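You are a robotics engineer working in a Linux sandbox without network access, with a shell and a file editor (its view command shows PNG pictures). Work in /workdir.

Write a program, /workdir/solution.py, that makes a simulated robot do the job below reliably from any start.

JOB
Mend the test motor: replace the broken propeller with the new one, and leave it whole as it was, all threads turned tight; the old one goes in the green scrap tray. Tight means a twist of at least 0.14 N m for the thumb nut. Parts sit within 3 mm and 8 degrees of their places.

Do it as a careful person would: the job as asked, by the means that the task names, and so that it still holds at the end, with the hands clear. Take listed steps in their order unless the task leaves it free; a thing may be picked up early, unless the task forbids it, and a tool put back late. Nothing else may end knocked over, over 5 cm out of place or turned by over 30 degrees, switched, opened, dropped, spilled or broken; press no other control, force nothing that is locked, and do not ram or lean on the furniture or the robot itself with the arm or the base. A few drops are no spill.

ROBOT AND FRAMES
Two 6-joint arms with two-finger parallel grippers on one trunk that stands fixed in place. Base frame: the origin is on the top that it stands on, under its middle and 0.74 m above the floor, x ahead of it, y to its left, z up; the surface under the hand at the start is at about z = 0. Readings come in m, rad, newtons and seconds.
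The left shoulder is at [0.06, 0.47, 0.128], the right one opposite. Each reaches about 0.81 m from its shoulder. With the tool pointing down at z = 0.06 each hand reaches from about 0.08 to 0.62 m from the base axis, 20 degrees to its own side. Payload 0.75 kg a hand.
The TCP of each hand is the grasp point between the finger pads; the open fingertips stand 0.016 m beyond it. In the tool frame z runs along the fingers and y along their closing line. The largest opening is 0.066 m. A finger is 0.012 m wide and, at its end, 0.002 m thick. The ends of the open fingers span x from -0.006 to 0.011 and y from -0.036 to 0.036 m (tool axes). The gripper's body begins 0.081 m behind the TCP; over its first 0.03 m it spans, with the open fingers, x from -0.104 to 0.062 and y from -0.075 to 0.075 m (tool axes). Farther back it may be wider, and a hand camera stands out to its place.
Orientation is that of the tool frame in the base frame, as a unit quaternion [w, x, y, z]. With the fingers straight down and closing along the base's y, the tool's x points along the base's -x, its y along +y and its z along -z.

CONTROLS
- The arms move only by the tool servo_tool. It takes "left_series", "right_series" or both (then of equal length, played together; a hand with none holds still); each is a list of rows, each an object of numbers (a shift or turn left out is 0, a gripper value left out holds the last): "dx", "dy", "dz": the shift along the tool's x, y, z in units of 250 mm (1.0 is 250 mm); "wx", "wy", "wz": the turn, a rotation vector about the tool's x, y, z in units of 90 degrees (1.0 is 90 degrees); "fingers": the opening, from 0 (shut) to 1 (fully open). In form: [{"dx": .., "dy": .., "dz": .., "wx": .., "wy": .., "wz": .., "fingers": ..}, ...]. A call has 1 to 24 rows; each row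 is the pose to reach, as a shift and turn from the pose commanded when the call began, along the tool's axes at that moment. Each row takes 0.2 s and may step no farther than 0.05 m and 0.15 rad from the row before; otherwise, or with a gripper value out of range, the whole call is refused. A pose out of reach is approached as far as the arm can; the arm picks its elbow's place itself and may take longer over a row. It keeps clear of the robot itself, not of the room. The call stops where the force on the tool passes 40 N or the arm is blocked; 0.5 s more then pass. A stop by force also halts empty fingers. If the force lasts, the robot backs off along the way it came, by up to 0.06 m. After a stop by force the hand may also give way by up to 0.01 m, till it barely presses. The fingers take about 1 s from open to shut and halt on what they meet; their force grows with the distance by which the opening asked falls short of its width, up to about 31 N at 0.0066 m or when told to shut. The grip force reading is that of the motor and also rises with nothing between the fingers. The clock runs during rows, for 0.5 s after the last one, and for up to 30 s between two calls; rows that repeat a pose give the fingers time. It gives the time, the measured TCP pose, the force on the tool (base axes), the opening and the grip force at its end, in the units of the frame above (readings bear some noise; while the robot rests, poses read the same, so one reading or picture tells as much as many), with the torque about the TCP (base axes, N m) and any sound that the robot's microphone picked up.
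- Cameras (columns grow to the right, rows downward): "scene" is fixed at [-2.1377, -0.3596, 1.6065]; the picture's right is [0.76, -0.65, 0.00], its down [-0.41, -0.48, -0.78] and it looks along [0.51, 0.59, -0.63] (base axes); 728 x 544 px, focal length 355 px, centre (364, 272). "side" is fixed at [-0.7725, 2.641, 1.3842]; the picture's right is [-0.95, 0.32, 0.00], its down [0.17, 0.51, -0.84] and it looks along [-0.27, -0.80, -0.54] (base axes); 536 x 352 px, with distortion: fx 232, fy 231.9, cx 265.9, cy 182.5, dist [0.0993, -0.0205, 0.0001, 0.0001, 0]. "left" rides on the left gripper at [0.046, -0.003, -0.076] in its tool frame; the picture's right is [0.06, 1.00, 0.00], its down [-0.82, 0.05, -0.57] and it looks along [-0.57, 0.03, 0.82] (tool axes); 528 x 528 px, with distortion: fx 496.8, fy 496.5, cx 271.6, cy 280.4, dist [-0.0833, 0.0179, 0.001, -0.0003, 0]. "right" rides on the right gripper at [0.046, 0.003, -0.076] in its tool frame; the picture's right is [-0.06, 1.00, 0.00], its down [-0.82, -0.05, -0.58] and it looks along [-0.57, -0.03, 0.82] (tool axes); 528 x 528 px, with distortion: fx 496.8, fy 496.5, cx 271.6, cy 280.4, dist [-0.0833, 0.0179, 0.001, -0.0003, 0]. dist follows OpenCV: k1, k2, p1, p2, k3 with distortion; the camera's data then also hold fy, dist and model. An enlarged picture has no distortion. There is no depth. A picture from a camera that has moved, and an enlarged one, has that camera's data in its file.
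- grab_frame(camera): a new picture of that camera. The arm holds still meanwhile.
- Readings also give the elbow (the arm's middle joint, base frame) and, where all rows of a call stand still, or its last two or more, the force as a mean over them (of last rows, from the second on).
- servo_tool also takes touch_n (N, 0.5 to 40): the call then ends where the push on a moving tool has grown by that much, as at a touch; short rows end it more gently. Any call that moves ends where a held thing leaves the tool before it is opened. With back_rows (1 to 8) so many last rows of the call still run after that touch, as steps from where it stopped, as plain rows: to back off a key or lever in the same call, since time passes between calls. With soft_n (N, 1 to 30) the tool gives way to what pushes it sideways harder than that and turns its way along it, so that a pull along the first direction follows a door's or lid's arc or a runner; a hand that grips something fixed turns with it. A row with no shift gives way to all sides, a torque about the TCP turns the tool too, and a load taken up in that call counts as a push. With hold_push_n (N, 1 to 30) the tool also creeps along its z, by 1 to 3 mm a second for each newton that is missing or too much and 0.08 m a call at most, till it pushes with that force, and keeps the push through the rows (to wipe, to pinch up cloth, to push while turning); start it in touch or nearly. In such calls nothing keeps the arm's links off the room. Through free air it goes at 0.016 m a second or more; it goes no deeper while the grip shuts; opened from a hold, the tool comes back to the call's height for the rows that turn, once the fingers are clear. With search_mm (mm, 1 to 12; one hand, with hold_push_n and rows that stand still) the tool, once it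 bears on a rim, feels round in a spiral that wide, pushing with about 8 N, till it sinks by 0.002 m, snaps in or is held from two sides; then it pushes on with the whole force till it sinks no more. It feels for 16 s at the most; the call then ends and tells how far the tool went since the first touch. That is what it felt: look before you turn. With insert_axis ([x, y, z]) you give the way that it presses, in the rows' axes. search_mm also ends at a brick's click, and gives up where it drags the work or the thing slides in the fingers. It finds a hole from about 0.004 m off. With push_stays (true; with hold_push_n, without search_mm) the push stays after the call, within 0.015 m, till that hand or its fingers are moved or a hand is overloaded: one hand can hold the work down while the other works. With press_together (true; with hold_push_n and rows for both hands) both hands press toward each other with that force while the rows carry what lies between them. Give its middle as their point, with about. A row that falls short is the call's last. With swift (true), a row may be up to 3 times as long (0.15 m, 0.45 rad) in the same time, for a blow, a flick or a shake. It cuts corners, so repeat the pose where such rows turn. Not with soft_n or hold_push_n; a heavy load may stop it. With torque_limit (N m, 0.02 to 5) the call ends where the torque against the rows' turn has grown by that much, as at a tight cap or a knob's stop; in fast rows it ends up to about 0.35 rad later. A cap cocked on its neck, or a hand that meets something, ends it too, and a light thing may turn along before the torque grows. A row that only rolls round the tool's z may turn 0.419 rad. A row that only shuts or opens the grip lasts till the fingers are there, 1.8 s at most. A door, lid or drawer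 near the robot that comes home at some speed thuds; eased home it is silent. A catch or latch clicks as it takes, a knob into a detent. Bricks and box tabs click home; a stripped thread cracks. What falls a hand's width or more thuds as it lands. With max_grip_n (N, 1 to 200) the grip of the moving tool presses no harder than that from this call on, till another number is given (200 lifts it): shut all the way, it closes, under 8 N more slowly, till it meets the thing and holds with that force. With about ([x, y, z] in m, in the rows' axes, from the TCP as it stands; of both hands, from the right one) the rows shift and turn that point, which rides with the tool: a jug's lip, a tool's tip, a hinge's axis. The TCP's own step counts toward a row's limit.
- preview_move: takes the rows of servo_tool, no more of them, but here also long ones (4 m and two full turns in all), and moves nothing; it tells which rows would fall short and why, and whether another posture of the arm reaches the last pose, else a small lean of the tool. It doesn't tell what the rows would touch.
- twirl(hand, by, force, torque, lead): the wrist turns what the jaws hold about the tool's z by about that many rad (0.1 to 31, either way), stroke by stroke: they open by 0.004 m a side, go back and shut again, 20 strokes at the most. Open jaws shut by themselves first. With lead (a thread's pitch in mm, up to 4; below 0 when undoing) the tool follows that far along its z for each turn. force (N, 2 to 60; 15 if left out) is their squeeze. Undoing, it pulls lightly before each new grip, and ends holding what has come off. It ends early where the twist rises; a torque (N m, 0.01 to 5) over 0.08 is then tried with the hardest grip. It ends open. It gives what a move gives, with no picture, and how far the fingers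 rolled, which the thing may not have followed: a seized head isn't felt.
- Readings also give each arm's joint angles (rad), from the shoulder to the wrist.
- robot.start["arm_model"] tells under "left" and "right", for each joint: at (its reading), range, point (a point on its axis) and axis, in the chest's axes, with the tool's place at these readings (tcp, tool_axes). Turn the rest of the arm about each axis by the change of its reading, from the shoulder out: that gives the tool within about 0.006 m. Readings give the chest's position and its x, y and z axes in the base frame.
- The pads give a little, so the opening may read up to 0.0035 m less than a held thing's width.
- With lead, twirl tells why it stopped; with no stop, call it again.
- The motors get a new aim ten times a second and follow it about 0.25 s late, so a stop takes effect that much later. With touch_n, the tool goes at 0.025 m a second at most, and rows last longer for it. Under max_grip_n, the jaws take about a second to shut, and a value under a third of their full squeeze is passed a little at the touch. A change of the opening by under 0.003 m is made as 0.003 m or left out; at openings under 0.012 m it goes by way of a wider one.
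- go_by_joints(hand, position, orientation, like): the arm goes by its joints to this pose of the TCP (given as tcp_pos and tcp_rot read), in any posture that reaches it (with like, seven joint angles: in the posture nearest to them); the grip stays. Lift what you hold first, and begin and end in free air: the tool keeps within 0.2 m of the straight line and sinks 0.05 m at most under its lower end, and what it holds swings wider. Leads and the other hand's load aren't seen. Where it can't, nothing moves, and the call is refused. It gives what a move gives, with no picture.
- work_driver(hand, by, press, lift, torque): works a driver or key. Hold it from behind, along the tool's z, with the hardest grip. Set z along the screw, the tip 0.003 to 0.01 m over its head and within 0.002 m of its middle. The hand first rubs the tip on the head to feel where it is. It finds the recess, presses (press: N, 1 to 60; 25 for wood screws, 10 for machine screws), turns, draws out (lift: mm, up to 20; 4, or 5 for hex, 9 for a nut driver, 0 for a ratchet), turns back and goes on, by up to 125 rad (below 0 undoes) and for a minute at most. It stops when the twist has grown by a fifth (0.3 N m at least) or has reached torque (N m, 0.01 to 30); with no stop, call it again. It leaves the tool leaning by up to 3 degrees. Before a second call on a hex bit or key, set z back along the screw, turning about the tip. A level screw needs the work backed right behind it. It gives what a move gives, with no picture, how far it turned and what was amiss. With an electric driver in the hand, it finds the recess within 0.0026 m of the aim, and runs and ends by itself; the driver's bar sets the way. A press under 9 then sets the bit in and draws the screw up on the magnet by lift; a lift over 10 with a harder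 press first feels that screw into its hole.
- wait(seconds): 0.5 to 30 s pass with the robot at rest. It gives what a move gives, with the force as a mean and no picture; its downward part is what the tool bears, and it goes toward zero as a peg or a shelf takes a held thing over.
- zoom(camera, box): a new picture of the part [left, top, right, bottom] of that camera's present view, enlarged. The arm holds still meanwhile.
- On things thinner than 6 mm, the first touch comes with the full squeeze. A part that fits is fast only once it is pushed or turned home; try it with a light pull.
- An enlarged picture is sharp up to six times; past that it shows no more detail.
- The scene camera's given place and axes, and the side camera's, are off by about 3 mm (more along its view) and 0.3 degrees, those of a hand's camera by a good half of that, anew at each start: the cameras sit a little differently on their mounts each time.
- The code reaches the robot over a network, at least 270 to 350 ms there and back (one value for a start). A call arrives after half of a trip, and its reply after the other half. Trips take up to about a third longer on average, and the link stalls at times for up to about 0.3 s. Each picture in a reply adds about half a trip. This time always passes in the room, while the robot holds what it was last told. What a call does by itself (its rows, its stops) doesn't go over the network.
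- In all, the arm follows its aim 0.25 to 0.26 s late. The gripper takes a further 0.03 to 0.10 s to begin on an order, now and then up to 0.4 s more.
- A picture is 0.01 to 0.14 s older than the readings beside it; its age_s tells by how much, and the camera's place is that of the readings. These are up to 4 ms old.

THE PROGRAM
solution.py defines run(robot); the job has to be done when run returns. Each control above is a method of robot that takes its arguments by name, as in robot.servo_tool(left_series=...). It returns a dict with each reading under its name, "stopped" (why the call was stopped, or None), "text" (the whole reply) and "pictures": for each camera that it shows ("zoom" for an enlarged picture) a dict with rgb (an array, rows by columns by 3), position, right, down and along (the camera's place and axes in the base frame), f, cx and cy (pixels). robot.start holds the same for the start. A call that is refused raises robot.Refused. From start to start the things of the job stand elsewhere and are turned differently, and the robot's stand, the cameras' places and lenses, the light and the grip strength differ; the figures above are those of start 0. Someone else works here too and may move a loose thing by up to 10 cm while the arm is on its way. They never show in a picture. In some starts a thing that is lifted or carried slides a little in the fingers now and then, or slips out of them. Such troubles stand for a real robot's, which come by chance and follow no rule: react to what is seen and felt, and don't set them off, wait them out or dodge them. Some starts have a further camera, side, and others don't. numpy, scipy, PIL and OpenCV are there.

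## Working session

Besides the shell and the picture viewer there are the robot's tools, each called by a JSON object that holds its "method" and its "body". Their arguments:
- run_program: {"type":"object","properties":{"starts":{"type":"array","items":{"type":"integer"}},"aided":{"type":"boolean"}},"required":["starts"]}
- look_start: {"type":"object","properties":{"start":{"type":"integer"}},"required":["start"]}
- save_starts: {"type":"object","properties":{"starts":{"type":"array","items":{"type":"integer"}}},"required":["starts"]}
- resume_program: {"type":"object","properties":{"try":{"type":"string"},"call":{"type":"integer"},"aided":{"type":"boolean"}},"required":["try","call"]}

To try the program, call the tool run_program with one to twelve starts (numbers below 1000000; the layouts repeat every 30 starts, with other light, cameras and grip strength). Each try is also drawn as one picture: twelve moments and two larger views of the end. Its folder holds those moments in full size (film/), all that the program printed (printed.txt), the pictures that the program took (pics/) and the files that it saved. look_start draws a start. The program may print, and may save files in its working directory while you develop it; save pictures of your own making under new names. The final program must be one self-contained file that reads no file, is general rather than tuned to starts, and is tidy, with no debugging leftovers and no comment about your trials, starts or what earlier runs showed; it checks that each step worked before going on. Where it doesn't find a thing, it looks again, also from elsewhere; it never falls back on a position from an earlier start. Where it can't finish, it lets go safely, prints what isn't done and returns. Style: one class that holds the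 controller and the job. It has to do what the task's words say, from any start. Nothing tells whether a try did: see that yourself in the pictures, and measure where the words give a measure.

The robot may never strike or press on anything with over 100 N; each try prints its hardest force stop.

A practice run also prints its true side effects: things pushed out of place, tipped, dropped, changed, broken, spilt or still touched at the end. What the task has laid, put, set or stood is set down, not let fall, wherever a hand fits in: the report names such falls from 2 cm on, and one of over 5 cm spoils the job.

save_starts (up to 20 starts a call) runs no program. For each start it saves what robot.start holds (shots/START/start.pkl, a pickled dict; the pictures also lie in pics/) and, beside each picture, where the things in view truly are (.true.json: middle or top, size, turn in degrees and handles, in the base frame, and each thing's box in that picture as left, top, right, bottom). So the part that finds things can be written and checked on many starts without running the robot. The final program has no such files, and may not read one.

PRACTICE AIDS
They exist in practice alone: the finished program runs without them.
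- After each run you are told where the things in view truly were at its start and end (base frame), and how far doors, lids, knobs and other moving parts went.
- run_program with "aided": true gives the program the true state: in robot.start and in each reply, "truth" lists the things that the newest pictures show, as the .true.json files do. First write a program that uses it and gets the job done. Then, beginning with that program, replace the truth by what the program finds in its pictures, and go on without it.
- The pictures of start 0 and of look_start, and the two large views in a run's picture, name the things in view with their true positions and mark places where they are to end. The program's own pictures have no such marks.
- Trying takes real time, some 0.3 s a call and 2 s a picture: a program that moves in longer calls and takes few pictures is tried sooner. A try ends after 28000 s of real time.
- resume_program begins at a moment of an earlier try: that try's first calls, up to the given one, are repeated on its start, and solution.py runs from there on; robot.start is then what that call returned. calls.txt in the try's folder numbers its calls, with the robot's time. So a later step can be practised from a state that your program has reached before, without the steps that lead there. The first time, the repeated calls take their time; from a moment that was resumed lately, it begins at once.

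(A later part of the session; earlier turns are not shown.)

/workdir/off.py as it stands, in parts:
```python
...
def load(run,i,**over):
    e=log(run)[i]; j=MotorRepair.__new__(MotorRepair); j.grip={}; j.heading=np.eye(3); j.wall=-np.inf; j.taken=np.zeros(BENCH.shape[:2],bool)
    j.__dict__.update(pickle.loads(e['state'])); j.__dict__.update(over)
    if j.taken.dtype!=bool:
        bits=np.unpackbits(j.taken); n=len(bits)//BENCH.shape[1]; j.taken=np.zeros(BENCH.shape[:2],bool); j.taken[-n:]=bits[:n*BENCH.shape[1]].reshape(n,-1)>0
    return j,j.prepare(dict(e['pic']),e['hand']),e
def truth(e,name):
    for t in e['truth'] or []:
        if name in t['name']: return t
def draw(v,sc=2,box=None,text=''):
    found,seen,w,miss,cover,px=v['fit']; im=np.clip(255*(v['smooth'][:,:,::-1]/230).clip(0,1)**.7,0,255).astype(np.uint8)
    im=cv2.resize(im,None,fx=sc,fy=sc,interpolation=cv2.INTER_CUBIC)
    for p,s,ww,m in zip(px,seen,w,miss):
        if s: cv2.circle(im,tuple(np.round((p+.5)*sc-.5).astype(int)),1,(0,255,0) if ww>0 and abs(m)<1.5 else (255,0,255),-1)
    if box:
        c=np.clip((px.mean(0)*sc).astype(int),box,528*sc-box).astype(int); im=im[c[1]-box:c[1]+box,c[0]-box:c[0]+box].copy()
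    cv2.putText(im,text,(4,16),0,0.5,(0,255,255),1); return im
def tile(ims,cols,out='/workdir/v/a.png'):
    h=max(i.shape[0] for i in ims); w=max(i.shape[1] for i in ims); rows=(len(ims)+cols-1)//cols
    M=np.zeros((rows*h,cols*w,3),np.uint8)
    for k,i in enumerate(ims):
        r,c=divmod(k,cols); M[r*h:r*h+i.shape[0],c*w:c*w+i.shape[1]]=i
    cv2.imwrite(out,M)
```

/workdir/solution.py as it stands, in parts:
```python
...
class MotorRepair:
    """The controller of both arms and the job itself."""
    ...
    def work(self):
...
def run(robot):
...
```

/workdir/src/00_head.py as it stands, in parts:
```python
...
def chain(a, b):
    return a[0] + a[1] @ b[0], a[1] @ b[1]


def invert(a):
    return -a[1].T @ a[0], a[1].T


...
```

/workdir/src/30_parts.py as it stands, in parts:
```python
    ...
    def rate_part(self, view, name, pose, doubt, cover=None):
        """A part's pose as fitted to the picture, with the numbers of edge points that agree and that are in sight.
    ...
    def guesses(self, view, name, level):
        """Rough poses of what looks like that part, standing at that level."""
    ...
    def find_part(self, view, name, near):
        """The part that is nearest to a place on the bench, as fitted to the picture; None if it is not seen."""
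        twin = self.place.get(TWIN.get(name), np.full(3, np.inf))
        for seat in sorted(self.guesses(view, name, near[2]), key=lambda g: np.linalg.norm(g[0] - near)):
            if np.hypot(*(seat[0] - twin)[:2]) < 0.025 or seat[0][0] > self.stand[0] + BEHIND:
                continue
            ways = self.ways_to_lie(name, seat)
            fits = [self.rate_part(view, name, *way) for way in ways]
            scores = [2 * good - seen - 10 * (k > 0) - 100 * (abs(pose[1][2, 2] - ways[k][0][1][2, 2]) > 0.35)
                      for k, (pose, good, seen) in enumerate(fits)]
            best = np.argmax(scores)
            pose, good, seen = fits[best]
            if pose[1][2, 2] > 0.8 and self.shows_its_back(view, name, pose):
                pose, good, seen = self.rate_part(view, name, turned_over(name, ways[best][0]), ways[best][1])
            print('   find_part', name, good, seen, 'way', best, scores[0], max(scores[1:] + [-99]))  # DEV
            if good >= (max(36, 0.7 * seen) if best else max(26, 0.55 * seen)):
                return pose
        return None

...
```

```bash
cd /workdir; cat src/50_shaft.py src/60_job.py src/90_dev.py full.py drop.py
```

```text
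    # ------------------------------------------------------------ work on the shaft

    def watch(self):
        """A picture from the right hand, with the hand's pose corrected by the stand and the held part measured."""
        view = self.look("right")
        view["grip"] = bool(self.held["right"]) and self.fit_grip(view)
        view["tracked"] = self.track(view)
        return view

    def on_axis(self, name, z):
        """A part's pose on the shaft, with its foot at that height. Turned so, the fingers miss the blades."""
        return self.stand + UP * z, turn(UP * -np.pi / 2 * (name in PROPELLERS)) @ self.heading

    def foot(self):
        return chain(self.pose("right"), self.grip["right"])[0][2]

    def face_stand(self, gap=None):
        """Come before the stand and make sure of the hand's pose there."""
        for offset in ([-0.05, 0, 0.2], [-0.08, 0, 0.2], [-0.07, -0.04, 0.2]):
            self.travel("right", (self.stand + offset, DOWN), gap)
            view = self.watch()
            if view["tracked"]:
                return view
            self.locate_stand(self.stand)
        raise RuntimeError("the test stand is not clearly seen")

    def locate_stand(self, near):
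        """Look for the stand from several sides of a place. A held part hides what is straight ahead."""
        for aside in (-0.05, -0.11, 0.03, -0.2, 0.1):
            view = self.view_of("right", near + [-0.08, aside, 0], 0.24)
            if view and self.find_stand(view):
                return
        raise RuntimeError("the test stand is nowhere to be seen")

    def seen_on_shaft(self, view, name):
        """The pose of the topmost part on the shaft as fitted to the picture, or None if it is not there."""
        cover = view["cover"].copy()
        if name != "cone":
            shaft = np.vstack([ring(SHAFT_R, SEAT[name] + HEIGHT[name]), ring(SHAFT_R, SHAFT_TOP)])
            self.paint(cover, view, view["pose"], shaft + self.stand, 9, 2)
        for lift in (0, 0.004, 0.008, 0.013, 0.019, 0.025):
            pose = self.fit_part(view, name, self.on_axis(name, SEAT[name] + lift), (0.0003, 0.003, 0.002), cover, 0.7)
            if pose and np.hypot(*(pose[0] - self.stand)[:2]) < 0.002:
                return pose
        return self.askew_cone(view) if name == "cone" else None

    def askew_cone(self, view):
        """The pose of the cone where it hangs askew over the shaft's tip, or None."""
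        guesses = [(self.stand + UP * (CONE_SEAT + 0.002), turn(UP * heading) @ turn([0, tilt, 0]))
                   for tilt in (0.25, 0.6) for heading in np.radians(np.arange(0, 360, 30))]
        fits = [self.rate_part(view, "cone", guess, (0.005, 0.005, 0.15)) for guess in guesses]
        pose, good, seen = max(fits, key=lambda fit: 2 * fit[1] - fit[2])
        print('   askew', good, seen, (pose[0] - self.stand) * 1000, pose[1][:, 2])  # DEV
        on_tip = np.linalg.norm(pose[0] - guesses[0][0]) < 0.025 and pose[1][2, 2] > 0.5
        return pose if on_tip and good >= 26 and good > 0.7 * seen else None

    def inspect(self, name):
        """Look whether that part is the topmost on the shaft, and how it sits there."""
        pose = self.seen_on_shaft(self.face_stand(FULL_GAP), name)
        square = bool(pose and pose[1][2, 2] > 0.996)
        self.on_shaft = [part for part in self.on_shaft if part != name] + [name] * square
        print('   ON SHAFT', name, pose and ((pose[0] - self.stand) * 1000, np.degrees(turn_of(pose[1]))))  # DEV
        if not square:
            return pose
        foot = pose[0][2] if pose[0][2] > SEAT[name] + 0.0025 else SEAT[name]
        return self.stand + UP * foot, turn(UP * turn_of(pose[1])[2])

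    def close_in(self, name, pose):
        """From before the stand, bring the open fingers round a part on the shaft; they close across its tilt."""
        axis = pose[1][:, 2]
        if name not in self.on_shaft:
            pose = pose[0] + 0.015 * (axis - UP), turn(UP * np.angle((axis[0] + 1j * axis[1]) ** 2) / 2)
        goal = chain(pose, invert(NUT_GRIP if name == "nut" else GRIP))
        self.move("right", (np.r_[goal[0][:2], CLEAR + 0.006], goal[1]), raised(goal, 0.018),
                  speed=0.08, gap=self.opening(name))
        if not self.watch()["tracked"]:
            raise RuntimeError("the test stand is not where it was")
        self.move("right", raised(goal, 0.002), speed=0.04)
        self.watch()
        self.settle("right", goal)
        return goal

    def draw_off(self, name):
        """Pull the held part straight up, clear of the shaft."""
        self.on_shaft = [part for part in self.on_shaft if part != name]
        for _ in range(4):
            self.follow("right", self.line("right", [raised(self.pose("right"), SHAFT_TOP + 0.013 - self.foot())], 0.03))
            if self.foot() > SHAFT_TOP + 0.004 and self.holds("right", name):
                return
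        raise RuntimeError(f"the {TITLE[name]} did not come off")

    def stroke(self, to, gap, step=0.41, **options):
        """Set the fingers and roll the wrist to that angle; shut fingers follow the thread."""
        by = to - self.read_joints("right")[5]
        lead = self.read_pose("right")[1].T @ UP * -PITCH * by / (2 * np.pi) * (gap == 0)
        rows = [dict(self.row((lead * share, np.eye(3))), wz=float(by * share / (np.pi / 2)), fingers=gap / FULL_GAP)
                for share in np.linspace(0, 1, int(abs(by) / step) + 2)]
        stopped = self.call("servo_tool", right_series=rows, **options)["stopped"]
        if gap == 0 and not self.holds("right", "nut"):
            raise RuntimeError("the fingers are not on the thumb nut")
        return stopped

    def new_grip(self, angle, foot):
        """Let go of the nut, roll back to that angle, and keep the open fingers centred on it."""
        self.stroke(angle, 0.04)
        self.held["right"] = None
        view = self.watch()
        if not view["tracked"]:
            raise RuntimeError("the test stand is not where it was")
        goal = self.stand + UP * (foot + NUT_GRIP[0][2]), upright(yaw_of("right", self.pose("right")[1]))
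        self.settle("right", goal, sideways=0.0018, upward=0.0028)
        return view

    def is_free(self):
        """Whether the nut in the fingers follows a light pull; if not, the pull is taken back."""
        before = self.pose("right")[0][2]
        self.shift("right", [UP * 0.004, UP * 0.008])
        if self.pose("right")[0][2] > before + 0.003:
            return True
        self.shift("right", [UP * -0.004, UP * -0.008])
        return False

    def unscrew(self, foot):
        """Turn the nut off its thread, stroke by stroke; it ends in the fingers."""
        for _ in range(14):
            self.new_grip(SWEEP, min(foot, SEAT["nut"] + THREAD))
            self.stroke(-SWEEP, 0, max_grip_n=200)
            foot += PITCH * SWEEP / np.pi
            if foot > SEAT["nut"] + THREAD and self.is_free():
                self.held["right"], self.grip["right"] = "nut", NUT_GRIP
                return
        raise RuntimeError("the thumb nut does not come off its thread")

    def screw_on(self, foot):
        """Run the nut down its thread, stroke by stroke, and turn it tight."""
        for _ in range(12):
            self.new_grip(-SWEEP, foot)
            self.truth('nut')  # DEV
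            foot = max(foot - PITCH * SWEEP / np.pi, SEAT["nut"])
            if self.stroke(SWEEP, 0, step=0.26, max_grip_n=200, torque_limit=0.08) and self.tighten():
                return
        raise RuntimeError("the thumb nut does not get tight")

    def tighten(self):
        """Turn the nut on slowly; whether it stops the wrist with the full twist twice in a row."""
        for _ in range(2):
            self.new_grip(0.5, SEAT["nut"])
            self.truth('nut', 'washer', 'new', 'plate')  # DEV
            if not self.stroke(1.2, 0, step=0.05, max_grip_n=200, torque_limit=TWIST):
                return False
        return True

    def hold_above(self, name, aim):
        """The hand's pose with the part above the shaft's tip; it makes up for most of the part's lean."""
        place, axes = self.grip["right"]
        lean = np.cross(axes[:, 2], DOWN[:, 2])
        return chain((aim + UP * 0.014, self.on_axis(name, 0)[1]), invert((place, turn(0.4 * lean) @ axes)))

    def over_shaft(self, name, aim):
        """Hold the part just above the shaft's tip, coming from above as on the way down."""
        goal = self.hold_above(name, self.stand + aim)
        self.move("right", (goal[0] + [-0.015, 0, 0.018], goal[1]), raised(goal, 0.008), goal, speed=0.08)
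        view = self.watch()
        if not (view["tracked"] and view["grip"]):
            raise RuntimeError(f"the {TITLE[name]} is not clearly seen over the shaft")
        self.settle("right", self.hold_above(name, self.stand + aim), sideways=0.001, upward=0.008, tries=6)

    def wiggle(self, centre, radius, push, count):
        """Push down lightly while the wrist leads the held part round in a spiral."""
        here, angles = self.forward("right", self.joints("right"))[0], np.arange(count) * np.pi / 4
        spiral = np.c_[np.cos(angles), np.sin(angles)] * np.linspace(0.001, radius, count)[:, None]
        poses = [self.forward("right", self.bend("right", np.r_[centre[:2] + step, 0]))[0]
                 for step in np.vstack([spiral, np.zeros((2, 2))])]
        return self.call("servo_tool", right_series=[self.row(chain(invert(here), pose)) for pose in poses],
                         hold_push_n=push, insert_axis=(-here[1][2]).tolist())["stopped"]

    def slide_down(self, name, aim, depth):
        """Get the held part over the shaft's tip and down till its foot is at that height."""
        entry, stalls = SHAFT_TOP - CONE_BORE * (name == "cone"), 0
        onto = raised(self.pose("right"), entry - 0.002 - self.foot())
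        stopped = self.follow("right", self.line("right", [onto], 0.015))
        while not stopped and self.foot() > depth + 0.002 and stalls < (1 if self.foot() < depth + 0.005 else 4):
            foot = chain(self.pose("right"), self.grip["right"])[0]
            if foot[2] > entry - 0.002:
                stopped = self.wiggle(self.stand + aim - foot, 0.004 + 0.0007 * stalls, 1, 22)
            else:
                stopped = self.wiggle(np.zeros(2), 0.002 + 0.0007 * stalls, 2 + 2 * stalls, 14)
            stalls = 0 if self.foot() < foot[2] - 0.001 else stalls + 1
        if stopped:
            raise RuntimeError(f"the {TITLE[name]} was stopped on its way down the shaft")
        return self.foot() < depth + 0.006

    def thread_on(self, name):
        """Get the held part onto the shaft and lower it as far as it slides; each try aims a little elsewhere."""
        self.face_stand()
        for x, y in AIMS:
            aim = self.on_axis(name, 0)[1] @ [x, y, SHAFT_TOP]
            self.over_shaft(name, aim)
            if self.slide_down(name, aim, SEAT[name] + THREAD * (name == "nut")):
                self.on_shaft.append(name)
                return
            self.draw_off(name)
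        raise RuntimeError(f"the {TITLE[name]} does not go onto the shaft")

    def push_home(self):
        """Press on the cone's shoulders with the half-shut fingers till it snaps into its catch."""
        above = chain(self.on_axis("cone", SEAT["cone"] + 0.043), invert(GRIP))
        for force in (24, 28, 32):
            self.move("right", above, speed=0.06)
            self.watch()
            self.settle("right", above, sideways=0.0015, upward=0.005, tries=4)
            self.set_gap("right", 0.027)
            self.shift("right", np.arange(1, 25)[:, None] * -0.0025 * UP, touch_n=force)
            self.set_gap("right", FULL_GAP)
            self.look("right"); self.truth('cone')  # DEV
            if self.snapped:
                return
        raise RuntimeError("the spinner cone does not snap home")

    # --------------------------------------------------------------------- the job

    def survey(self):
        """Find the test stand, calibrate the right hand on it, and map the bench before it."""
        self.locate_stand(AHEAD)
        self.wall = self.stand[1] - WALL
        self.place["new"] = self.stand + [-0.06, -0.2, PEG_LEVEL]
        self.place["tray"] = self.stand + [-0.04, 0.23, 0]
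        for aside in (0.03, -0.16):
            self.view_of("right", np.array([0.24, self.stand[1] + aside, 0]), 0.22)
        self.seek("right", "new")

    def anchor_left(self):
        """Calibrate the left hand on the stand, once."""
        for offset in ([-0.15, 0.12, 0.2], [-0.12, 0.15, 0.2], [-0.09, 0.17, 0.2], [-0.17, 0.09, 0.18]):
            pose = self.highest("left", self.stand + offset, upright(np.arctan2(-offset[1], -offset[0])))
            if pose and not self.left_anchored:
                self.travel("left", pose, FULL_GAP)
                self.left_anchored = self.find_stand(self.look("left"))
        if not self.left_anchored:
            raise RuntimeError("the left hand does not see the test stand")

    def take_off(self, name, pose):
        """Take the topmost part off the shaft, where it was seen at this pose."""
        grasp = self.close_in(name, pose)
        if name == "nut":
            self.unscrew(pose[0][2])
        else:
            self.take("right", name, grasp, pose)
        self.draw_off(name)

    def strip(self, name, again):
        """Take a part off the shaft and stand it on the bench."""
        pose = name not in self.held.values() and self.inspect(name)
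        if pose:
            self.take_off(name, pose)
        elif name not in self.place and name not in self.held.values():
            raise RuntimeError(f"the {TITLE[name]} is not seen on the shaft")
        self.fetch("right", name)
        self.park("right")

    def scrap(self, name, again):
        """Carry the broken propeller to the tray with the left hand."""
        if again and name not in self.held.values() and self.is_in_tray():
            return
        self.fetch("left", name)
        self.lay_in_tray()
        if not self.is_in_tray():
            raise RuntimeError("the broken propeller is not inside the scrap tray")

    def build(self, name, again):
        """Put a part on the shaft and make it fast."""
        if again and self.held["right"] == name and name not in self.on_shaft:
            self.park("right")
        pose = self.inspect(name) if again and name not in self.held.values() else None
        if pose and name == "nut":
            self.close_in(name, pose)
        elif name != "cone" or name not in self.on_shaft or not pose or pose[0][2] > SEAT[name] + 0.004:
            if pose:
                self.take_off(name, pose)
            self.fetch("right", name)
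            self.thread_on(name)
        if name == "nut":
            self.screw_on(pose[0][2] if pose else SEAT[name] + THREAD)
        self.let_go("right", self.opening(name))
        if name == "cone":
            self.push_home()
        self.rise("right")
        pose = self.inspect(name)
        self.truth('new', 'washer', 'nut', 'cone', 'test stand')  # DEV
        miss = gap_between(self.on_axis(name, SEAT[name]), pose) if name in self.on_shaft else np.ones(6)
        if miss[2] > 0.001 or (name == "new" and abs(miss[5]) > 0.08):
            raise RuntimeError(f"the {TITLE[name]} does not sit in its place")

    def regain(self):
        """After a mishap: see what the hands still hold, open the empty ones and take both up."""
        for hand in ("right", "left"):
            name = self.held[hand]
            if name and not self.holds(hand, name):
                self.place[name], self.held[hand] = self.pose(hand)[0] * [1, 1, 0], None
            if not self.held[hand] and self.gap(hand) < 0.045:
                self.set_gap(hand, self.gap(hand) + 0.016)
            self.rise(hand)

    def attempt(self, step, name):
        """Do a step of the job, starting it anew after a mishap."""
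        for count in range(8):
            try:
                if count:
                    self.regain()
                return step(name, count > 0)
            except self.mishaps as error:
                trouble = error
                print(f"Trouble: {error}.")
        raise RuntimeError(trouble)

    def unload(self, hand):
        """Stand the held part on a free place; failing that, lower it at the hand's waiting place till it touches."""
        try:
            self.park(hand)
        except self.mishaps:
            self.travel(hand, (HOME[hand], DOWN))
            self.follow(hand, self.line(hand, [(HOME[hand] * [1, 1, 0.04], DOWN)], 0.06), touch_n=12)
            self.let_go(hand, FULL_GAP)
            self.rise(hand)

    def withdraw(self):
        """Set down what is still held, and take the hands clear."""
        self.regain()
        for hand in self.held:
            if self.held[hand]:
                self.unload(hand)
        for hand in self.held:
            self.retire(hand)

    def work(self):
        steps = [(f"taking off the {TITLE[name]}", self.strip, name) for name in ("cone", "nut", "washer", "old")]
        steps.append(("scrapping the broken propeller", self.scrap, "old"))
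        steps += [(f"fitting the {TITLE[name]}", self.build, name) for name in ("new", "washer", "nut", "cone")]
        try:
            self.attempt(lambda *_: self.survey(), None)
            while steps:
                self.attempt(*steps[0][1:])
                steps.pop(0)
            print("The motor is mended.")
        except RuntimeError:
            print("Not done: " + ", ".join(step[0] for step in steps) + ".")
        try:
            self.withdraw()
        except self.mishaps as error:
            print(f"The hands are not clear: {error}.")


import pickle, time, os
np.set_printoptions(precision=2, suppress=True, linewidth=200)
class Dev(MotorRepair):
    log = []; rec = []; quiet = False
    sabotage = None
    def call(self, name, **a):
        h = 'left' if 'left_series' in a else 'right'
        rows = a.get(h + '_series', [])
        if self.sabotage and self.held[h] and len(rows) > 7 and len(a) == 1 and 'fingers' not in rows[0] and self.sabotage(self.held[h], h):
            k = np.random.RandomState(int(self.now['clock'] * 1000)).randint(1, len(rows) - 2)
            rows = rows[:k] + [dict(r, fingers=1.0) for r in rows[k:k + 2]]
            r = super().call(name, **{h + '_series': rows}); self.ncall += 1
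            print('DROP', self.held[h], (self.pose(h)[0] - self.stand) * 1000, 'heard' in r['text'])
            self.play[h] = np.zeros(6); self.set_gap(h, 0)
            return dict(r, stopped='injected slip')
        r = super().call(name, **a)
        self.ncall = getattr(self, 'ncall', 0) + 1
        h = a.get('hand') or ('left' if 'left_series' in a else 'right')
        self.rec.append(dict(n=self.ncall, hand=h, args=a, q=self.joints(h), pose=self.pose(h), F=r[h + '_contact_force'], T=r[h + '_torque'], play=self.play[h].copy(), stopped=r['stopped']))
        if self.quiet: return r
        p, R = self.pose(h); tail = ' | '.join(r['text'].split('chest axes')[-1].strip().split('\n')[1:])
        n = len(a.get(h + '_series', [])); o = {k: v for k, v in a.items() if 'series' not in k and k not in ('hand', 'insert_axis')}
        s = self.stand if self.stand is not None else np.zeros(3)
        print(f"#{self.ncall} [{r['clock']:.0f}] {name[:5]} {h[0]}{n} {o or ''} p={np.round((p - s) * 1000, 1)} r={np.round(np.degrees(turn_of(R @ DOWN.T)), 1)} F={r[h + '_contact_force']} q={np.round(self.joints(h)[:5]*1000).astype(int)} Tz={r[h + '_torque'][2]} gap={r[h + '_finger_gap'] * 1000:.1f} gf={r[h + '_grasp_force']} j7={r[h + '_joint angles'][6]} {tail}")
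        return r
    def follow(self, hand, path, gap=None, **o):
        q0, p0 = self.joints(hand), self.play[hand].copy()
        r = super().follow(hand, path, gap, **o)
        self.rec[-1].update(q0=q0, play0=p0, goal=path[-1], play1=self.play[hand].copy(), held=self.held[hand])
        return r
    def look(self, hand):
        self.ncall = getattr(self, 'ncall', 0) + 1
        real = self.robot; log = self.log; me = self
        class Spy:
            def grab_frame(s, camera):
                r = real.grab_frame(camera=camera)
                raw = dict(r['pictures'][camera]); raw['png'] = cv2.imencode('.png', raw.pop('rgb'), [cv2.IMWRITE_PNG_COMPRESSION, 1])[1]
                log.append(dict(pic=raw, hand=hand, tag=str(me.ncall), state=pickle.dumps(me.state()), truth=r.get('truth')))
                print(f'#{me.ncall} look {len(log) - 1}')
                return r
        self.robot = Spy()
        try: return super().look(hand)
        finally: self.robot = real
    def fit_grip(self, view):
        ok = super().fit_grip(view); h = view['hand']; g = self.grip[h]
        print('   grip', ok, self.held[h], g[0] * 1000, 'lean', np.degrees(g[1][:2, 2]), 'yaw', np.degrees(np.arctan2(g[1][1, 0], -g[1][0, 0])).round(1))
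        self.truth(TITLE[self.held[h]])
        return ok
    def zoom(self, hand, box):
        r = self.robot.zoom(camera=hand, box=box); self.ncall += 1
        self.log.append(dict(pic=dict(r['pictures']['zoom']), hand=hand, tag=str(self.ncall), state=pickle.dumps(self.state()), truth=r.get('truth')))
    def state(self):
        d = {k: v for k, v in self.__dict__.items() if k not in ('robot', 'now', 'sabotage', 'mishaps')}
        d['taken'] = np.packbits(self.taken)
        d['now'] = {k: v for k, v in self.now.items() if k not in ('pictures', 'text', 'truth')}
        return d
    def mark(self, name):
        pickle.dump(self.state(), open(f'state_{name}.pkl', 'wb')); print('MARK', name, 'call', self.ncall)
    def truth(self, *names):
        for t in (self.log[-1]['truth'] or []):
            if any(n in t['name'] for n in names): print('   TRUTH', t['name'], t.get('centre'), 'yaw', t.get('yaw'), 'tilt', t.get('tilt'), t.get('foot_top_z'))
    @classmethod
    def load(cls, robot, path, index=None):
        d = pickle.load(open(path, 'rb'))
        s = cls.__new__(cls); s.__dict__.update(d if index is None else pickle.loads(d[index]['state'])); s.robot = robot; s.misses = getattr(s, 'misses', 0); s.mishaps = (RuntimeError, ValueError, cv2.error, robot.Refused)
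        s.taken = np.unpackbits(s.taken)[:BENCH[..., 0].size].reshape(BENCH.shape[:2]) > 0
        s.now.update({k: v for k, v in robot.start.items() if k != 'pictures'}); return s
    def save(self):
        pickle.dump(self.log, open('log.pkl', 'wb'))
def run(robot):
    import traceback, contextlib
    with open('trace.txt', 'w') as f, contextlib.redirect_stdout(f):
        try:
            experiment(robot)
        except Exception:
            print('!' + ' < '.join(f'{x.name}:{x.lineno}' for x in traceback.extract_tb(__import__('sys').exc_info()[2])[:1:-1]), traceback.format_exc().strip().split('\n')[-1])
    print(''.join(l for l in open('trace.txt') if l[0] not in '# M')[-700:])
    pickle.dump(Dev.log, open('log.pkl', 'wb')); pickle.dump(Dev.rec, open('rec.pkl', 'wb'))
def experiment(robot):
    Dev(robot).work()
def experiment(robot):
    j = Dev(robot); rs = np.random.RandomState(int(abs(robot.start['right_tcp_pos'][1]) * 1e4) + 1)
    plan = {(n, phase): rs.randint(1, 3) for n in ('cone', 'nut', 'washer', 'old', 'new') for phase in (0, 1) if rs.rand() < 0.45}
    plan['new', 1] = 1
    def sab(n, h):
        key = (n, int(h == 'left' if n == 'old' else 'old' not in j.on_shaft))
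        if plan.get(key):
            plan[key] -= 1
            return plan[key] == 0
    j.sabotage = sab
    j.work()
```

```bash
cd /workdir; cat > mkfinal.sh <<'E'
#!/bin/bash
( cat src/[0-7]*.py | grep -v '# DEV$'; printf '\n\ndef run(robot):\n    MotorRepair(robot).work()\n' ) > solution.py
python3 -m py_compile solution.py && wc -l solution.py && awk 'length > 120 {print FILENAME": "FNR": "length}' solution.py
E
chmod +x mkfinal.sh; ./mkfinal.sh; python3 - <<'E'
import re,ast
s=open('/workdir/solution.py').read()
t=ast.parse(s)
names=[n.id for a in t.body if isinstance(a,ast.Assign) for tt in a.targets for n in ast.walk(tt) if isinstance(n,ast.Name)]
names+=[a.name for a in ast.walk(t) if isinstance(a,ast.FunctionDef)]
for n in names:
    if len(re.findall(r'\b'+n+r'\b',s))<2: print('unused',n)
E
python3 -m pyflakes solution.py 2>&1 | head; grep -n "print(" solution.py; cat off.py; ls runs | tail -8
```

```text
1637 solution.py
solution.py: 70: 123
solution.py: 599: 124
solution.py: 626: 124
solution.py: 1061: 121
solution.py: 1240: 122
solution.py: 1374: 121
unused run
unused __init__
python3.13: No module named pyflakes
1596:                print(f"Trouble: {error}.")
1627:            print("The motor is mended.")
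1629:            print("Not done: " + ", ".join(step[0] for step in steps) + ".")
1633:            print(f"The hands are not clear: {error}.")
"""offline helpers: rebuild a controller from a logged picture"""
import pickle,glob,importlib.util,numpy as np,cv2
src=''.join(open(f).read() for f in sorted(glob.glob('/workdir/src/[0-7]*.py')))
exec(compile(src,'sol','exec'),globals())
np.set_printoptions(precision=2,suppress=True,linewidth=200)
_C={}
def log(run):
    if run not in _C: _C[run]=pickle.load(open(glob.glob(f'/workdir/runs/{run}*')[0]+'/log.pkl','rb'))
    for e in _C[run]:
        if 'png' in e['pic']: e['pic']['rgb']=cv2.imdecode(e['pic'].pop('png'),1)
    return _C[run]
def load(run,i,**over):
    e=log(run)[i]; j=MotorRepair.__new__(MotorRepair); j.grip={}; j.heading=np.eye(3); j.wall=-np.inf; j.taken=np.zeros(BENCH.shape[:2],bool)
    j.__dict__.update(pickle.loads(e['state'])); j.__dict__.update(over)
    if j.taken.dtype!=bool:
        bits=np.unpackbits(j.taken); n=len(bits)//BENCH.shape[1]; j.taken=np.zeros(BENCH.shape[:2],bool); j.taken[-n:]=bits[:n*BENCH.shape[1]].reshape(n,-1)>0
    return j,j.prepare(dict(e['pic']),e['hand']),e
def truth(e,name):
    for t in e['truth'] or []:
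        if name in t['name']: return t
def draw(v,sc=2,box=None,text=''):
    found,seen,w,miss,cover,px=v['fit']; im=np.clip(255*(v['smooth'][:,:,::-1]/230).clip(0,1)**.7,0,255).astype(np.uint8)
    im=cv2.resize(im,None,fx=sc,fy=sc,interpolation=cv2.INTER_CUBIC)
    for p,s,ww,m in zip(px,seen,w,miss):
        if s: cv2.circle(im,tuple(np.round((p+.5)*sc-.5).astype(int)),1,(0,255,0) if ww>0 and abs(m)<1.5 else (255,0,255),-1)
    if box:
        c=np.clip((px.mean(0)*sc).astype(int),box,528*sc-box).astype(int); im=im[c[1]-box:c[1]+box,c[0]-box:c[0]+box].copy()
    cv2.putText(im,text,(4,16),0,0.5,(0,255,255),1); return im
def tile(ims,cols,out='/workdir/v/a.png'):
    h=max(i.shape[0] for i in ims); w=max(i.shape[1] for i in ims); rows=(len(ims)+cols-1)//cols
    M=np.zeros((rows*h,cols*w,3),np.uint8)
    for k,i in enumerate(ims):
        r,c=divmod(k,cols); M[r*h:r*h+i.shape[0],c*w:c*w+i.shape[1]]=i
    cv2.imwrite(out,M)
047_start15
048_start23
048_start24
049_start18
049_start19
049_start20
049_start21
900_over
```

```bash
cd /workdir; grep -n -A6 -E "look (25|26|27|28|29|30|31|32|33)$" runs/049_start19/trace.txt | cut -c1-170 | head -70; cat two.py; cat x18.py
```

```text
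135:#90 look 25
136-   fit_part nut 47 72
137-   fit_part nut 47 72
138-   fit_part nut 47 72
139-   fit_part nut 51 72
140-   fit_part nut 22 72
141-   fit_part nut 16 72
--
150:#97 look 26
151-   step 0.013
152-   find_part nut 46 72 way 0 20 -78
153-   PICK right nut (0, 0, 0) 0.0
154-#98 [215] servo r23  p=[-147.9  -47.5   50.9] r=[ 0.5  0.3 89.9] F=[-0.1, 0.9, 1.2] q=[1085  334 1729   70 1089] Tz=-0.04 gap=47.1 gf=0.1 j7=-0.49 
155:#99 look 27
156-   find_part nut 21 31 way 1 -44 1
157-   fit_part nut 0 72
158-Trouble: the thumb nut is not where it was.
159-#100 [220] servo r15  p=[-145.7  -49.   219.6] r=[-0.4  0.1 89.3] F=[-0.1, -0.8, -2.6] q=[1085  206 1334   56 1614] Tz=-0.01 gap=47.1 gf=0.0 j7=-0.478 
160-#101 [224] servo r16  p=[-55.    5.2 196. ] r=[-0.1  0.5  0.9] F=[4.8, 8.7, 2.8] q=[ 969  592  807   68 1757] Tz=0.08 gap=66.1 gf=0.0 j7=0.949 
161:#102 look 28
162-   track 117 120 [ 0.95  0.25  0.47  0.01  0.35 -0.06]
163-   fit_part nut 1 41
164-   fit_part nut 1 47
165-   fit_part nut 3 48
166-   fit_part nut 3 48
167-   fit_part nut 5 62
--
171:#104 look 29
172-   step 0.012
173-   find_part nut 47 72 way 0 22 8
174-   PICK right nut (0, 0, 0) 0.0
175-#105 [235] servo r24  p=[-116.6  -43.6  219.9] r=[  0.6  -0.3 147.7] F=[-3.7, -4.4, -2.8] q=[1028  267 1247   63 1631] Tz=-0.02 gap=47.1 gf=0.0 j7=-1.557 
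176-#106 [238] servo r12  p=[-92.  -41.7  47.4] r=[   0.1    0.1 -179.9] F=[0.0, 1.4, 1.8] q=[ 987  431 1586   54 1128] Tz=0.01 gap=47.1 gf=0.0 j7=-2.159 
177:#107 look 30
178-   find_part nut 47 72 way 9 10 12
179-   fit_part nut 14 72
180-Trouble: the thumb nut is not where it was.
181-#108 [243] servo r15  p=[-92.3 -41.3 213.4] r=[  -0.5   -0.1 -179.8] F=[-3.0, -4.0, -2.1] q=[ 986  325 1183   59 1642] Tz=-0.08 gap=47.1 gf=0.1 j7=-2.166 
182-#109 [249] servo r24  p=[-57.6  -7.5 223.8] r=[-0.1 -0.4 32.4] F=[-5.4, -5.8, -3.8] q=[ 967  539  804   51 1800] Tz=0.02 gap=66.1 gf=0.1 j7=0.391 
183-#110 [251] servo r6  p=[-50.5   1.2 196.7] r=[-0.5  0.6 -0.4] F=[5.3, 8.4, 3.2] q=[ 961  588  811   61 1759] Tz=0.06 gap=66.1 gf=0.1 j7=0.96 
184:#111 look 31
185-   track 115 118 [-0.16 -0.37 -0.19  0.02 -0.1   0.07]
186-   fit_part nut 1 43
187-   fit_part nut 3 48
188-   fit_part nut 5 48
189-   fit_part nut 5 48
190-   fit_part nut 6 63
--
194:#113 look 32
195-   step 0.013
196-   find_part nut 47 72 way 0 22 -70
197-   PICK right nut (0, 0, 0) 0.0
198-#114 [261] servo r24  p=[-107.2  -42.7  220.8] r=[  0.3  -0.1 153.3] F=[-3.0, -4.3, -2.5] q=[1012  291 1209   61 1648] Tz=-0.04 gap=47.1 gf=0.1 j7=-1.669 
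199-#115 [264] servo r11  p=[-94.8 -41.4  47.6] r=[  0.  -0. 180.] F=[0.1, 0.7, 1.0] q=[ 992  429 1588   56 1130] Tz=0.02 gap=47.1 gf=0.1 j7=-2.152 
200:#116 look 33
201-   step 0.021
202-   find_part nut 43 72 way 0 14 14
203-#117 [268] servo r5 {'touch_n': 12} p=[-102.1  -43.2   18.2] r=[  0.2   0.3 179.9] F=[0.3, -1.4, 5.7] q=[1003  461 1645   56 1045] Tz=0.01 gap=46.7 gf=0.0 j7=-2.138 
204-#118 look 34
205-   fit_part nut 65 72
206-#119 [270] servo r2  p=[-102.6  -42.8   18.2] r=[ -2.8  -0.1 180. ] F=[-0.7, 0.6, 4.5] q=[1017  450 1665   24 1016] Tz=-0.03 gap=47.5 gf=1.8 j7=-2.108 
import sys
from off import *
ims=[]
for a in sys.argv[2:]:
    run,i=a.split(':'); im=log(run)[int(i)]['pic']['rgb'][:,:,::-1]; im=cv2.resize((255*(im/np.percentile(im,99)).clip(0,1)**.8).astype(np.uint8),None,fx=.75,fy=.75,interpolation=cv2.INTER_AREA)
    cv2.putText(im,a,(4,16),0,0.5,(0,255,255),1); ims.append(im)
tile(ims,int(sys.argv[1]))
from off import *
import io,contextlib,sys,off
rows=[]
for run in sys.argv[1:]:
    L=log(run)
    for i,e in enumerate(L):
        if not e['truth']: continue
        j=None
        for name in ('cone','nut','washer','old','new'):
            t=truth(e,TITLE[name])
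            if not t or t['centre'][2]>0.05: continue
            if j is None: j,v,e=load(run,i)
            if j.stand is None or name in j.held.values(): continue
            c=np.array(t['centre']); lev=0.024 if name=='new' and c[2]>0.028 else 0
            px=j.project(v,v['pose'],c)
            if (px<30).any() or (px>498).any() or v['cover'][int(px[1]),int(px[0])] or np.linalg.norm(v['pose'][0]-c)>0.36: continue
            j.place.pop('new',None); j.place.pop('old',None)
            with contextlib.redirect_stdout(io.StringIO()) as f: p=j.find_part(v,name,np.r_[c[:2],lev])
            txt=f.getvalue().replace('find_part','').replace('\n','|').replace('   ',' ')
            if p is None and t['tilt']==0: continue
            if name=='nut' and not t['tilt'] and 'step' in txt: rows.append(('step',-float(txt.split('step')[-1].split('|')[0])))
            if p is None: print(run,i,name,t['tilt'],'NONE',px.round(),txt); continue
            tilt=np.degrees(np.arccos(np.clip(p[1][2,2],-1,1))); d=(p[0]+p[1][:,2]*HEIGHT[name]/2-c)*1000
            bad=abs(tilt-t['tilt'])>5 and not (name in('washer','old') and abs(180-tilt-t['tilt'])<5)
            if bad or t['tilt'] or np.linalg.norm(d)>25: print(run,i,name,t['tilt'],'BAD'*int(bad),round(tilt),d.round(),txt)
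            else:
                w=f.getvalue().split('way')[1].split(); rows.append((name,int(w[1])-int(w[2])))
    off._C.clear()
for name in ('cone','step','nut','washer','old','new'): print(name,np.sort([r[1] for r in rows if r[0]==name])[:8],sum(r[0]==name for r in rows))
```

```bash
cd /workdir; cat > x33.py <<'E'
from off import *
ims=[]
for i in (25,26,27,30,33,34):
    j,v,e=load('049_start19',i); t=truth(e,'thumb nut'); c=np.array(t['centre'])
    print(i,c,t.get('tilt'), j.place.get('nut'))
    if i==25:
        guess=chain(chain(v['pose'],invert(j.mount['right'])),j.grip['right'])
        p=j.rate_part(v,'nut',guess,(0.002,0.002,0.05),np.zeros_like(v['cover']))
    else:
        g=j.guesses(v,'nut',0); print([x[0] for x in g])
        p=j.rate_part(v,'nut',g[0],(0.005,0.002,0.002))
    print(p[0][0],p[1:])
    ims.append(draw(v,2,200,str(i)))
tile(ims,3)
E
python3 x33.py
```

```text
25 [ 0.25 -0.1   0.21] 15 [ 0.11 -0.12  0.  ]
[ 0.25 -0.1   0.2 ] (47, 72)
26 [ 0.24 -0.09  0.01] 0 [ 0.24 -0.09  0.  ]
[array([ 0.24, -0.09,  0.  ]), array([ 0.41, -0.04,  0.  ])]
[ 0.24 -0.09 -0.  ] (46, 72)
27 [ 0.3  -0.09  0.01] 0 [ 0.24 -0.09 -0.  ]
[array([ 0.29, -0.09,  0.  ])]
[ 0.29 -0.09 -0.  ] (5, 52)
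30 [ 0.3  -0.09  0.01] 0 [ 0.3  -0.09 -0.01]
[array([ 0.29, -0.09,  0.  ])]
[ 0.29 -0.09  0.  ] (64, 72)
33 [ 0.3  -0.09  0.01] 0 [ 0.29 -0.09 -0.01]
[array([ 0.29, -0.09,  0.  ])]
[ 0.29 -0.09  0.  ] (64, 72)
34 [ 0.3  -0.09  0.01] 0 [ 0.29 -0.09 -0.  ]
[array([ 0.29, -0.09,  0.  ])]
[ 0.29 -0.09  0.  ] (63, 72)
```

View /workdir/v/a.png

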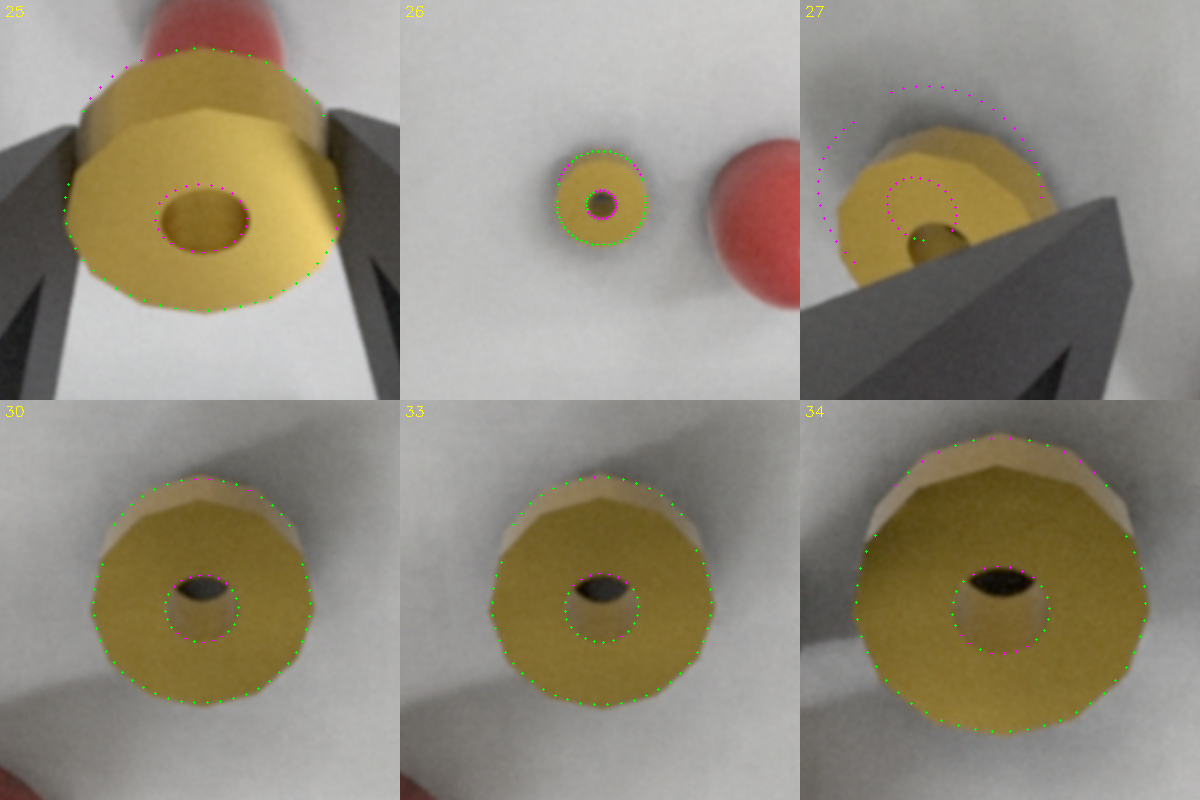

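```bash
cd /workdir; cat > /tmp/ed.py <<'E'
import sys; sys.path.insert(0,'/workdir'); from sub import sub
sub('30_parts.py','''        for seat in sorted(self.guesses(view, name, near[2]), key=lambda g: np.linalg.norm(g[0] - near)):
''','''        level = near[2] if near[2] > 0.008 else 0
        for seat in sorted(self.guesses(view, name, level), key=lambda g: np.linalg.norm(g[0] - near)):
''')
E
python3 /tmp/ed.py; grep -n -B22 -A3 "does not see" runs/049_start20/trace.txt | cut -c1-170
```

```text
593-#362 [794] servo r14  p=[-246.1  -77.4  130.4] r=[20.4  4.4 23.1] F=[1.3, 3.9, -0.8] q=[1233  -97 2075  290  883] Tz=-0.05 gap=63.0 gf=0.0 j7=0.665 
594-#363 [795] servo r4  p=[-249.4  -65.4   88.9] r=[19.8  4.1 22.7] F=[0.7, 0.4, 2.7] q=[1260    3 2111  305  751] Tz=0.01 gap=63.0 gf=0.0 j7=0.658 
595-#364 look 101
596-   find_part cone 60 60 way 8 -30 50
597-#365 [800] servo r7 {'touch_n': 12} p=[-255.   -44.7   41.1] r=[20.   3.7 22.9] F=[-0.1, 0.2, 1.0] q=[1297  147 2114  346  596] Tz=-0.03 gap=63.0 gf=0.1 j7=0.623 
598-#366 look 102
599-   fit_part cone 62 62
600-#367 [802] servo r2  p=[-255.1  -45.6   36.6] r=[20.7  3.4 22.7] F=[1.1, 1.0, 1.9] q=[1297  150 2133  365  562] Tz=-0.01 gap=63.0 gf=0.1 j7=0.606 
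601-#368 [804] servo r2 {'max_grip_n': 200} p=[-255.5  -46.1   36.2] r=[20.4  3.4 23. ] F=[-0.2, -1.5, 2.6] q=[1298  151 2132  360  566] Tz=-0.04 gap=40.6 gf=32.8 j7=0.60
602-#369 [806] servo r4  p=[-251.5  -55.    64.7] r=[20.7  3.4 22.6] F=[-0.2, 0.2, -3.3] q=[1279   66 2130  330  647] Tz=0.04 gap=40.6 gf=32.8 j7=0.637 
603-#370 [808] servo r6  p=[-244.3  -77.4  129.2] r=[20.1  4.1 22.7] F=[-0.1, 0.7, -3.6] q=[1231  -93 2074  282  881] Tz=-0.09 gap=40.6 gf=32.4 j7=0.672 
604-#371 [812] servo r14  p=[-106.3 -133.1  308.5] r=[0.2 0.3 0.6] F=[-2.5, -3.0, -4.0] q=[ 948   59 1240  -12 1808] Tz=-0.02 gap=40.6 gf=32.9 j7=0.937 
605-#372 [815] servo l9  p=[-105.4  232.3  305.7] r=[0.6 0.7 0.1] F=[-3.4, 4.3, -4.4] q=[ 868   51 1253   21 1883] Tz=-0.07 gap=65.8 gf=0.0 j7=0.766 
606-#373 [818] servo r14  p=[-115.5   19.6  317. ] r=[ 19.4  19.4 -88.6] F=[-2.5, -5.2, -3.6] q=[1064  257 1003  186 1464] Tz=0.09 gap=40.6 gf=33.1 j7=2.658 
607-#374 [822] servo l14  p=[-109.5  135.   307.6] r=[-89.6  -0.2  -0.5] F=[0.7, 1.0, 2.3] q=[ 648 -154 2157 1883 1003] Tz=0.05 gap=65.8 gf=0.0 j7=-0.628 
608-#375 look 103
609-   fit_part cone 17 17
610-#376 [824] servo l2  p=[-109.3  134.7  307.5] r=[-90.1   0.2  -0.3] F=[0.5, 0.4, 2.5] q=[ 647 -149 2158 1892 1012] Tz=0.01 gap=65.8 gf=0.0 j7=-0.632 
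611-#377 [826] servo l4  p=[-109.6  195.3  310.9] r=[-90.3  -0.2  -0.1] F=[3.2, -2.5, 0.2] q=[ 458 -265 2262 1791 1170] Tz=0.06 gap=65.8 gf=0.2 j7=-0.572 
612-#378 [828] servo r4  p=[-115.8   -6.4  371.1] r=[ 19.8  19.4 -88.7] F=[-2.5, -5.3, -4.8] q=[1034  255  811  196 1654] Tz=0.0 gap=40.6 gf=33.0 j7=2.672 
613-#379 [832] servo r14  p=[-107.9 -135.4  311.7] r=[ 0.3  0.2 -0.2] F=[3.2, 3.6, 3.7] q=[ 948   50 1240  -12 1815] Tz=-0.05 gap=40.6 gf=32.0 j7=0.948 
614-#380 [835] servo l14  p=[-106.2  234.   307.8] r=[0.1 0.2 0.2] F=[-2.9, 4.2, -4.5] q=[ 868   37 1263   19 1874] Tz=-0.07 gap=65.8 gf=0.1 j7=0.766 
615:Trouble: the left hand does not see the spinner cone in the other one.
616-#381 [838] servo l9  p=[-168.1  356.3  272. ] r=[-0.3 -0.5 -0.1] F=[2.3, -2.8, 2.4] q=[ 732 -431 1849   16 1743] Tz=0.04 gap=65.8 gf=0.0 j7=0.625 
617-#382 [841] servo r9  p=[-161.5  -18.6  218.1] r=[ 0.2 -0.5 -0.3] F=[0.2, -2.5, -1.3] q=[1209  281 1241  -26 1579] Tz=0.04 gap=40.6 gf=32.4 j7=1.211 
618-#383 look 104
```

```bash
cd /workdir; sed -n 618,680p runs/049_start20/trace.txt | grep -v "^#[0-9]* \[" | cut -c1-150 | head -40; python3 two.py 4 049_start20:100 049_start20:102 049_start20:103 049_start20:104
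```

```text
#383 look 104
   fit_part cone 18 50
   fit_part cone 16 59
   fit_part cone 13 44
   fit_part cone 20 64
   fit_part cone 13 42
   grip False cone [18.6   4.3  35.78] lean [0. 0.] yaw 0.0
   TRUTH spinner cone [0.211, -0.059, 0.2] yaw -23.0 tilt 117 [0.166, 0.234]
#390 look 105
   track 112 114 [ 0.03  0.12 -0.11 -0.    0.03 -0.07]
   fit_part cone 5 62
   fit_part cone 6 62
   fit_part cone 6 62
   fit_part cone 1 64
   fit_part cone 8 64
   fit_part cone 4 64
   askew 10 42 [ -4.38   0.26 128.56] [-0.39  0.19  0.9 ]
   ON SHAFT cone None
#392 look 106
   find_part cone 64 64 way 8 -8 54
   PICK right cone (0, 0, 0) 116.0
#395 look 107
   find_part cone 70 82 way 8 -26 48
#397 look 108
   fit_part cone 60 74
#406 look 109
   fit_part cone 35 44
   offered [1.51 0.25 0.5 ] [ 4.44 -5.52 -0.  ]
#408 look 110
   fit_part cone 46 58
   offered [-2.15  0.08 -1.07] [-3.27  5.85 -0.  ]
#410 look 111
   fit_part cone 46 50
   offered [ 4.49 -1.58  1.06] [ -4.38 -12.11  -0.  ]
```

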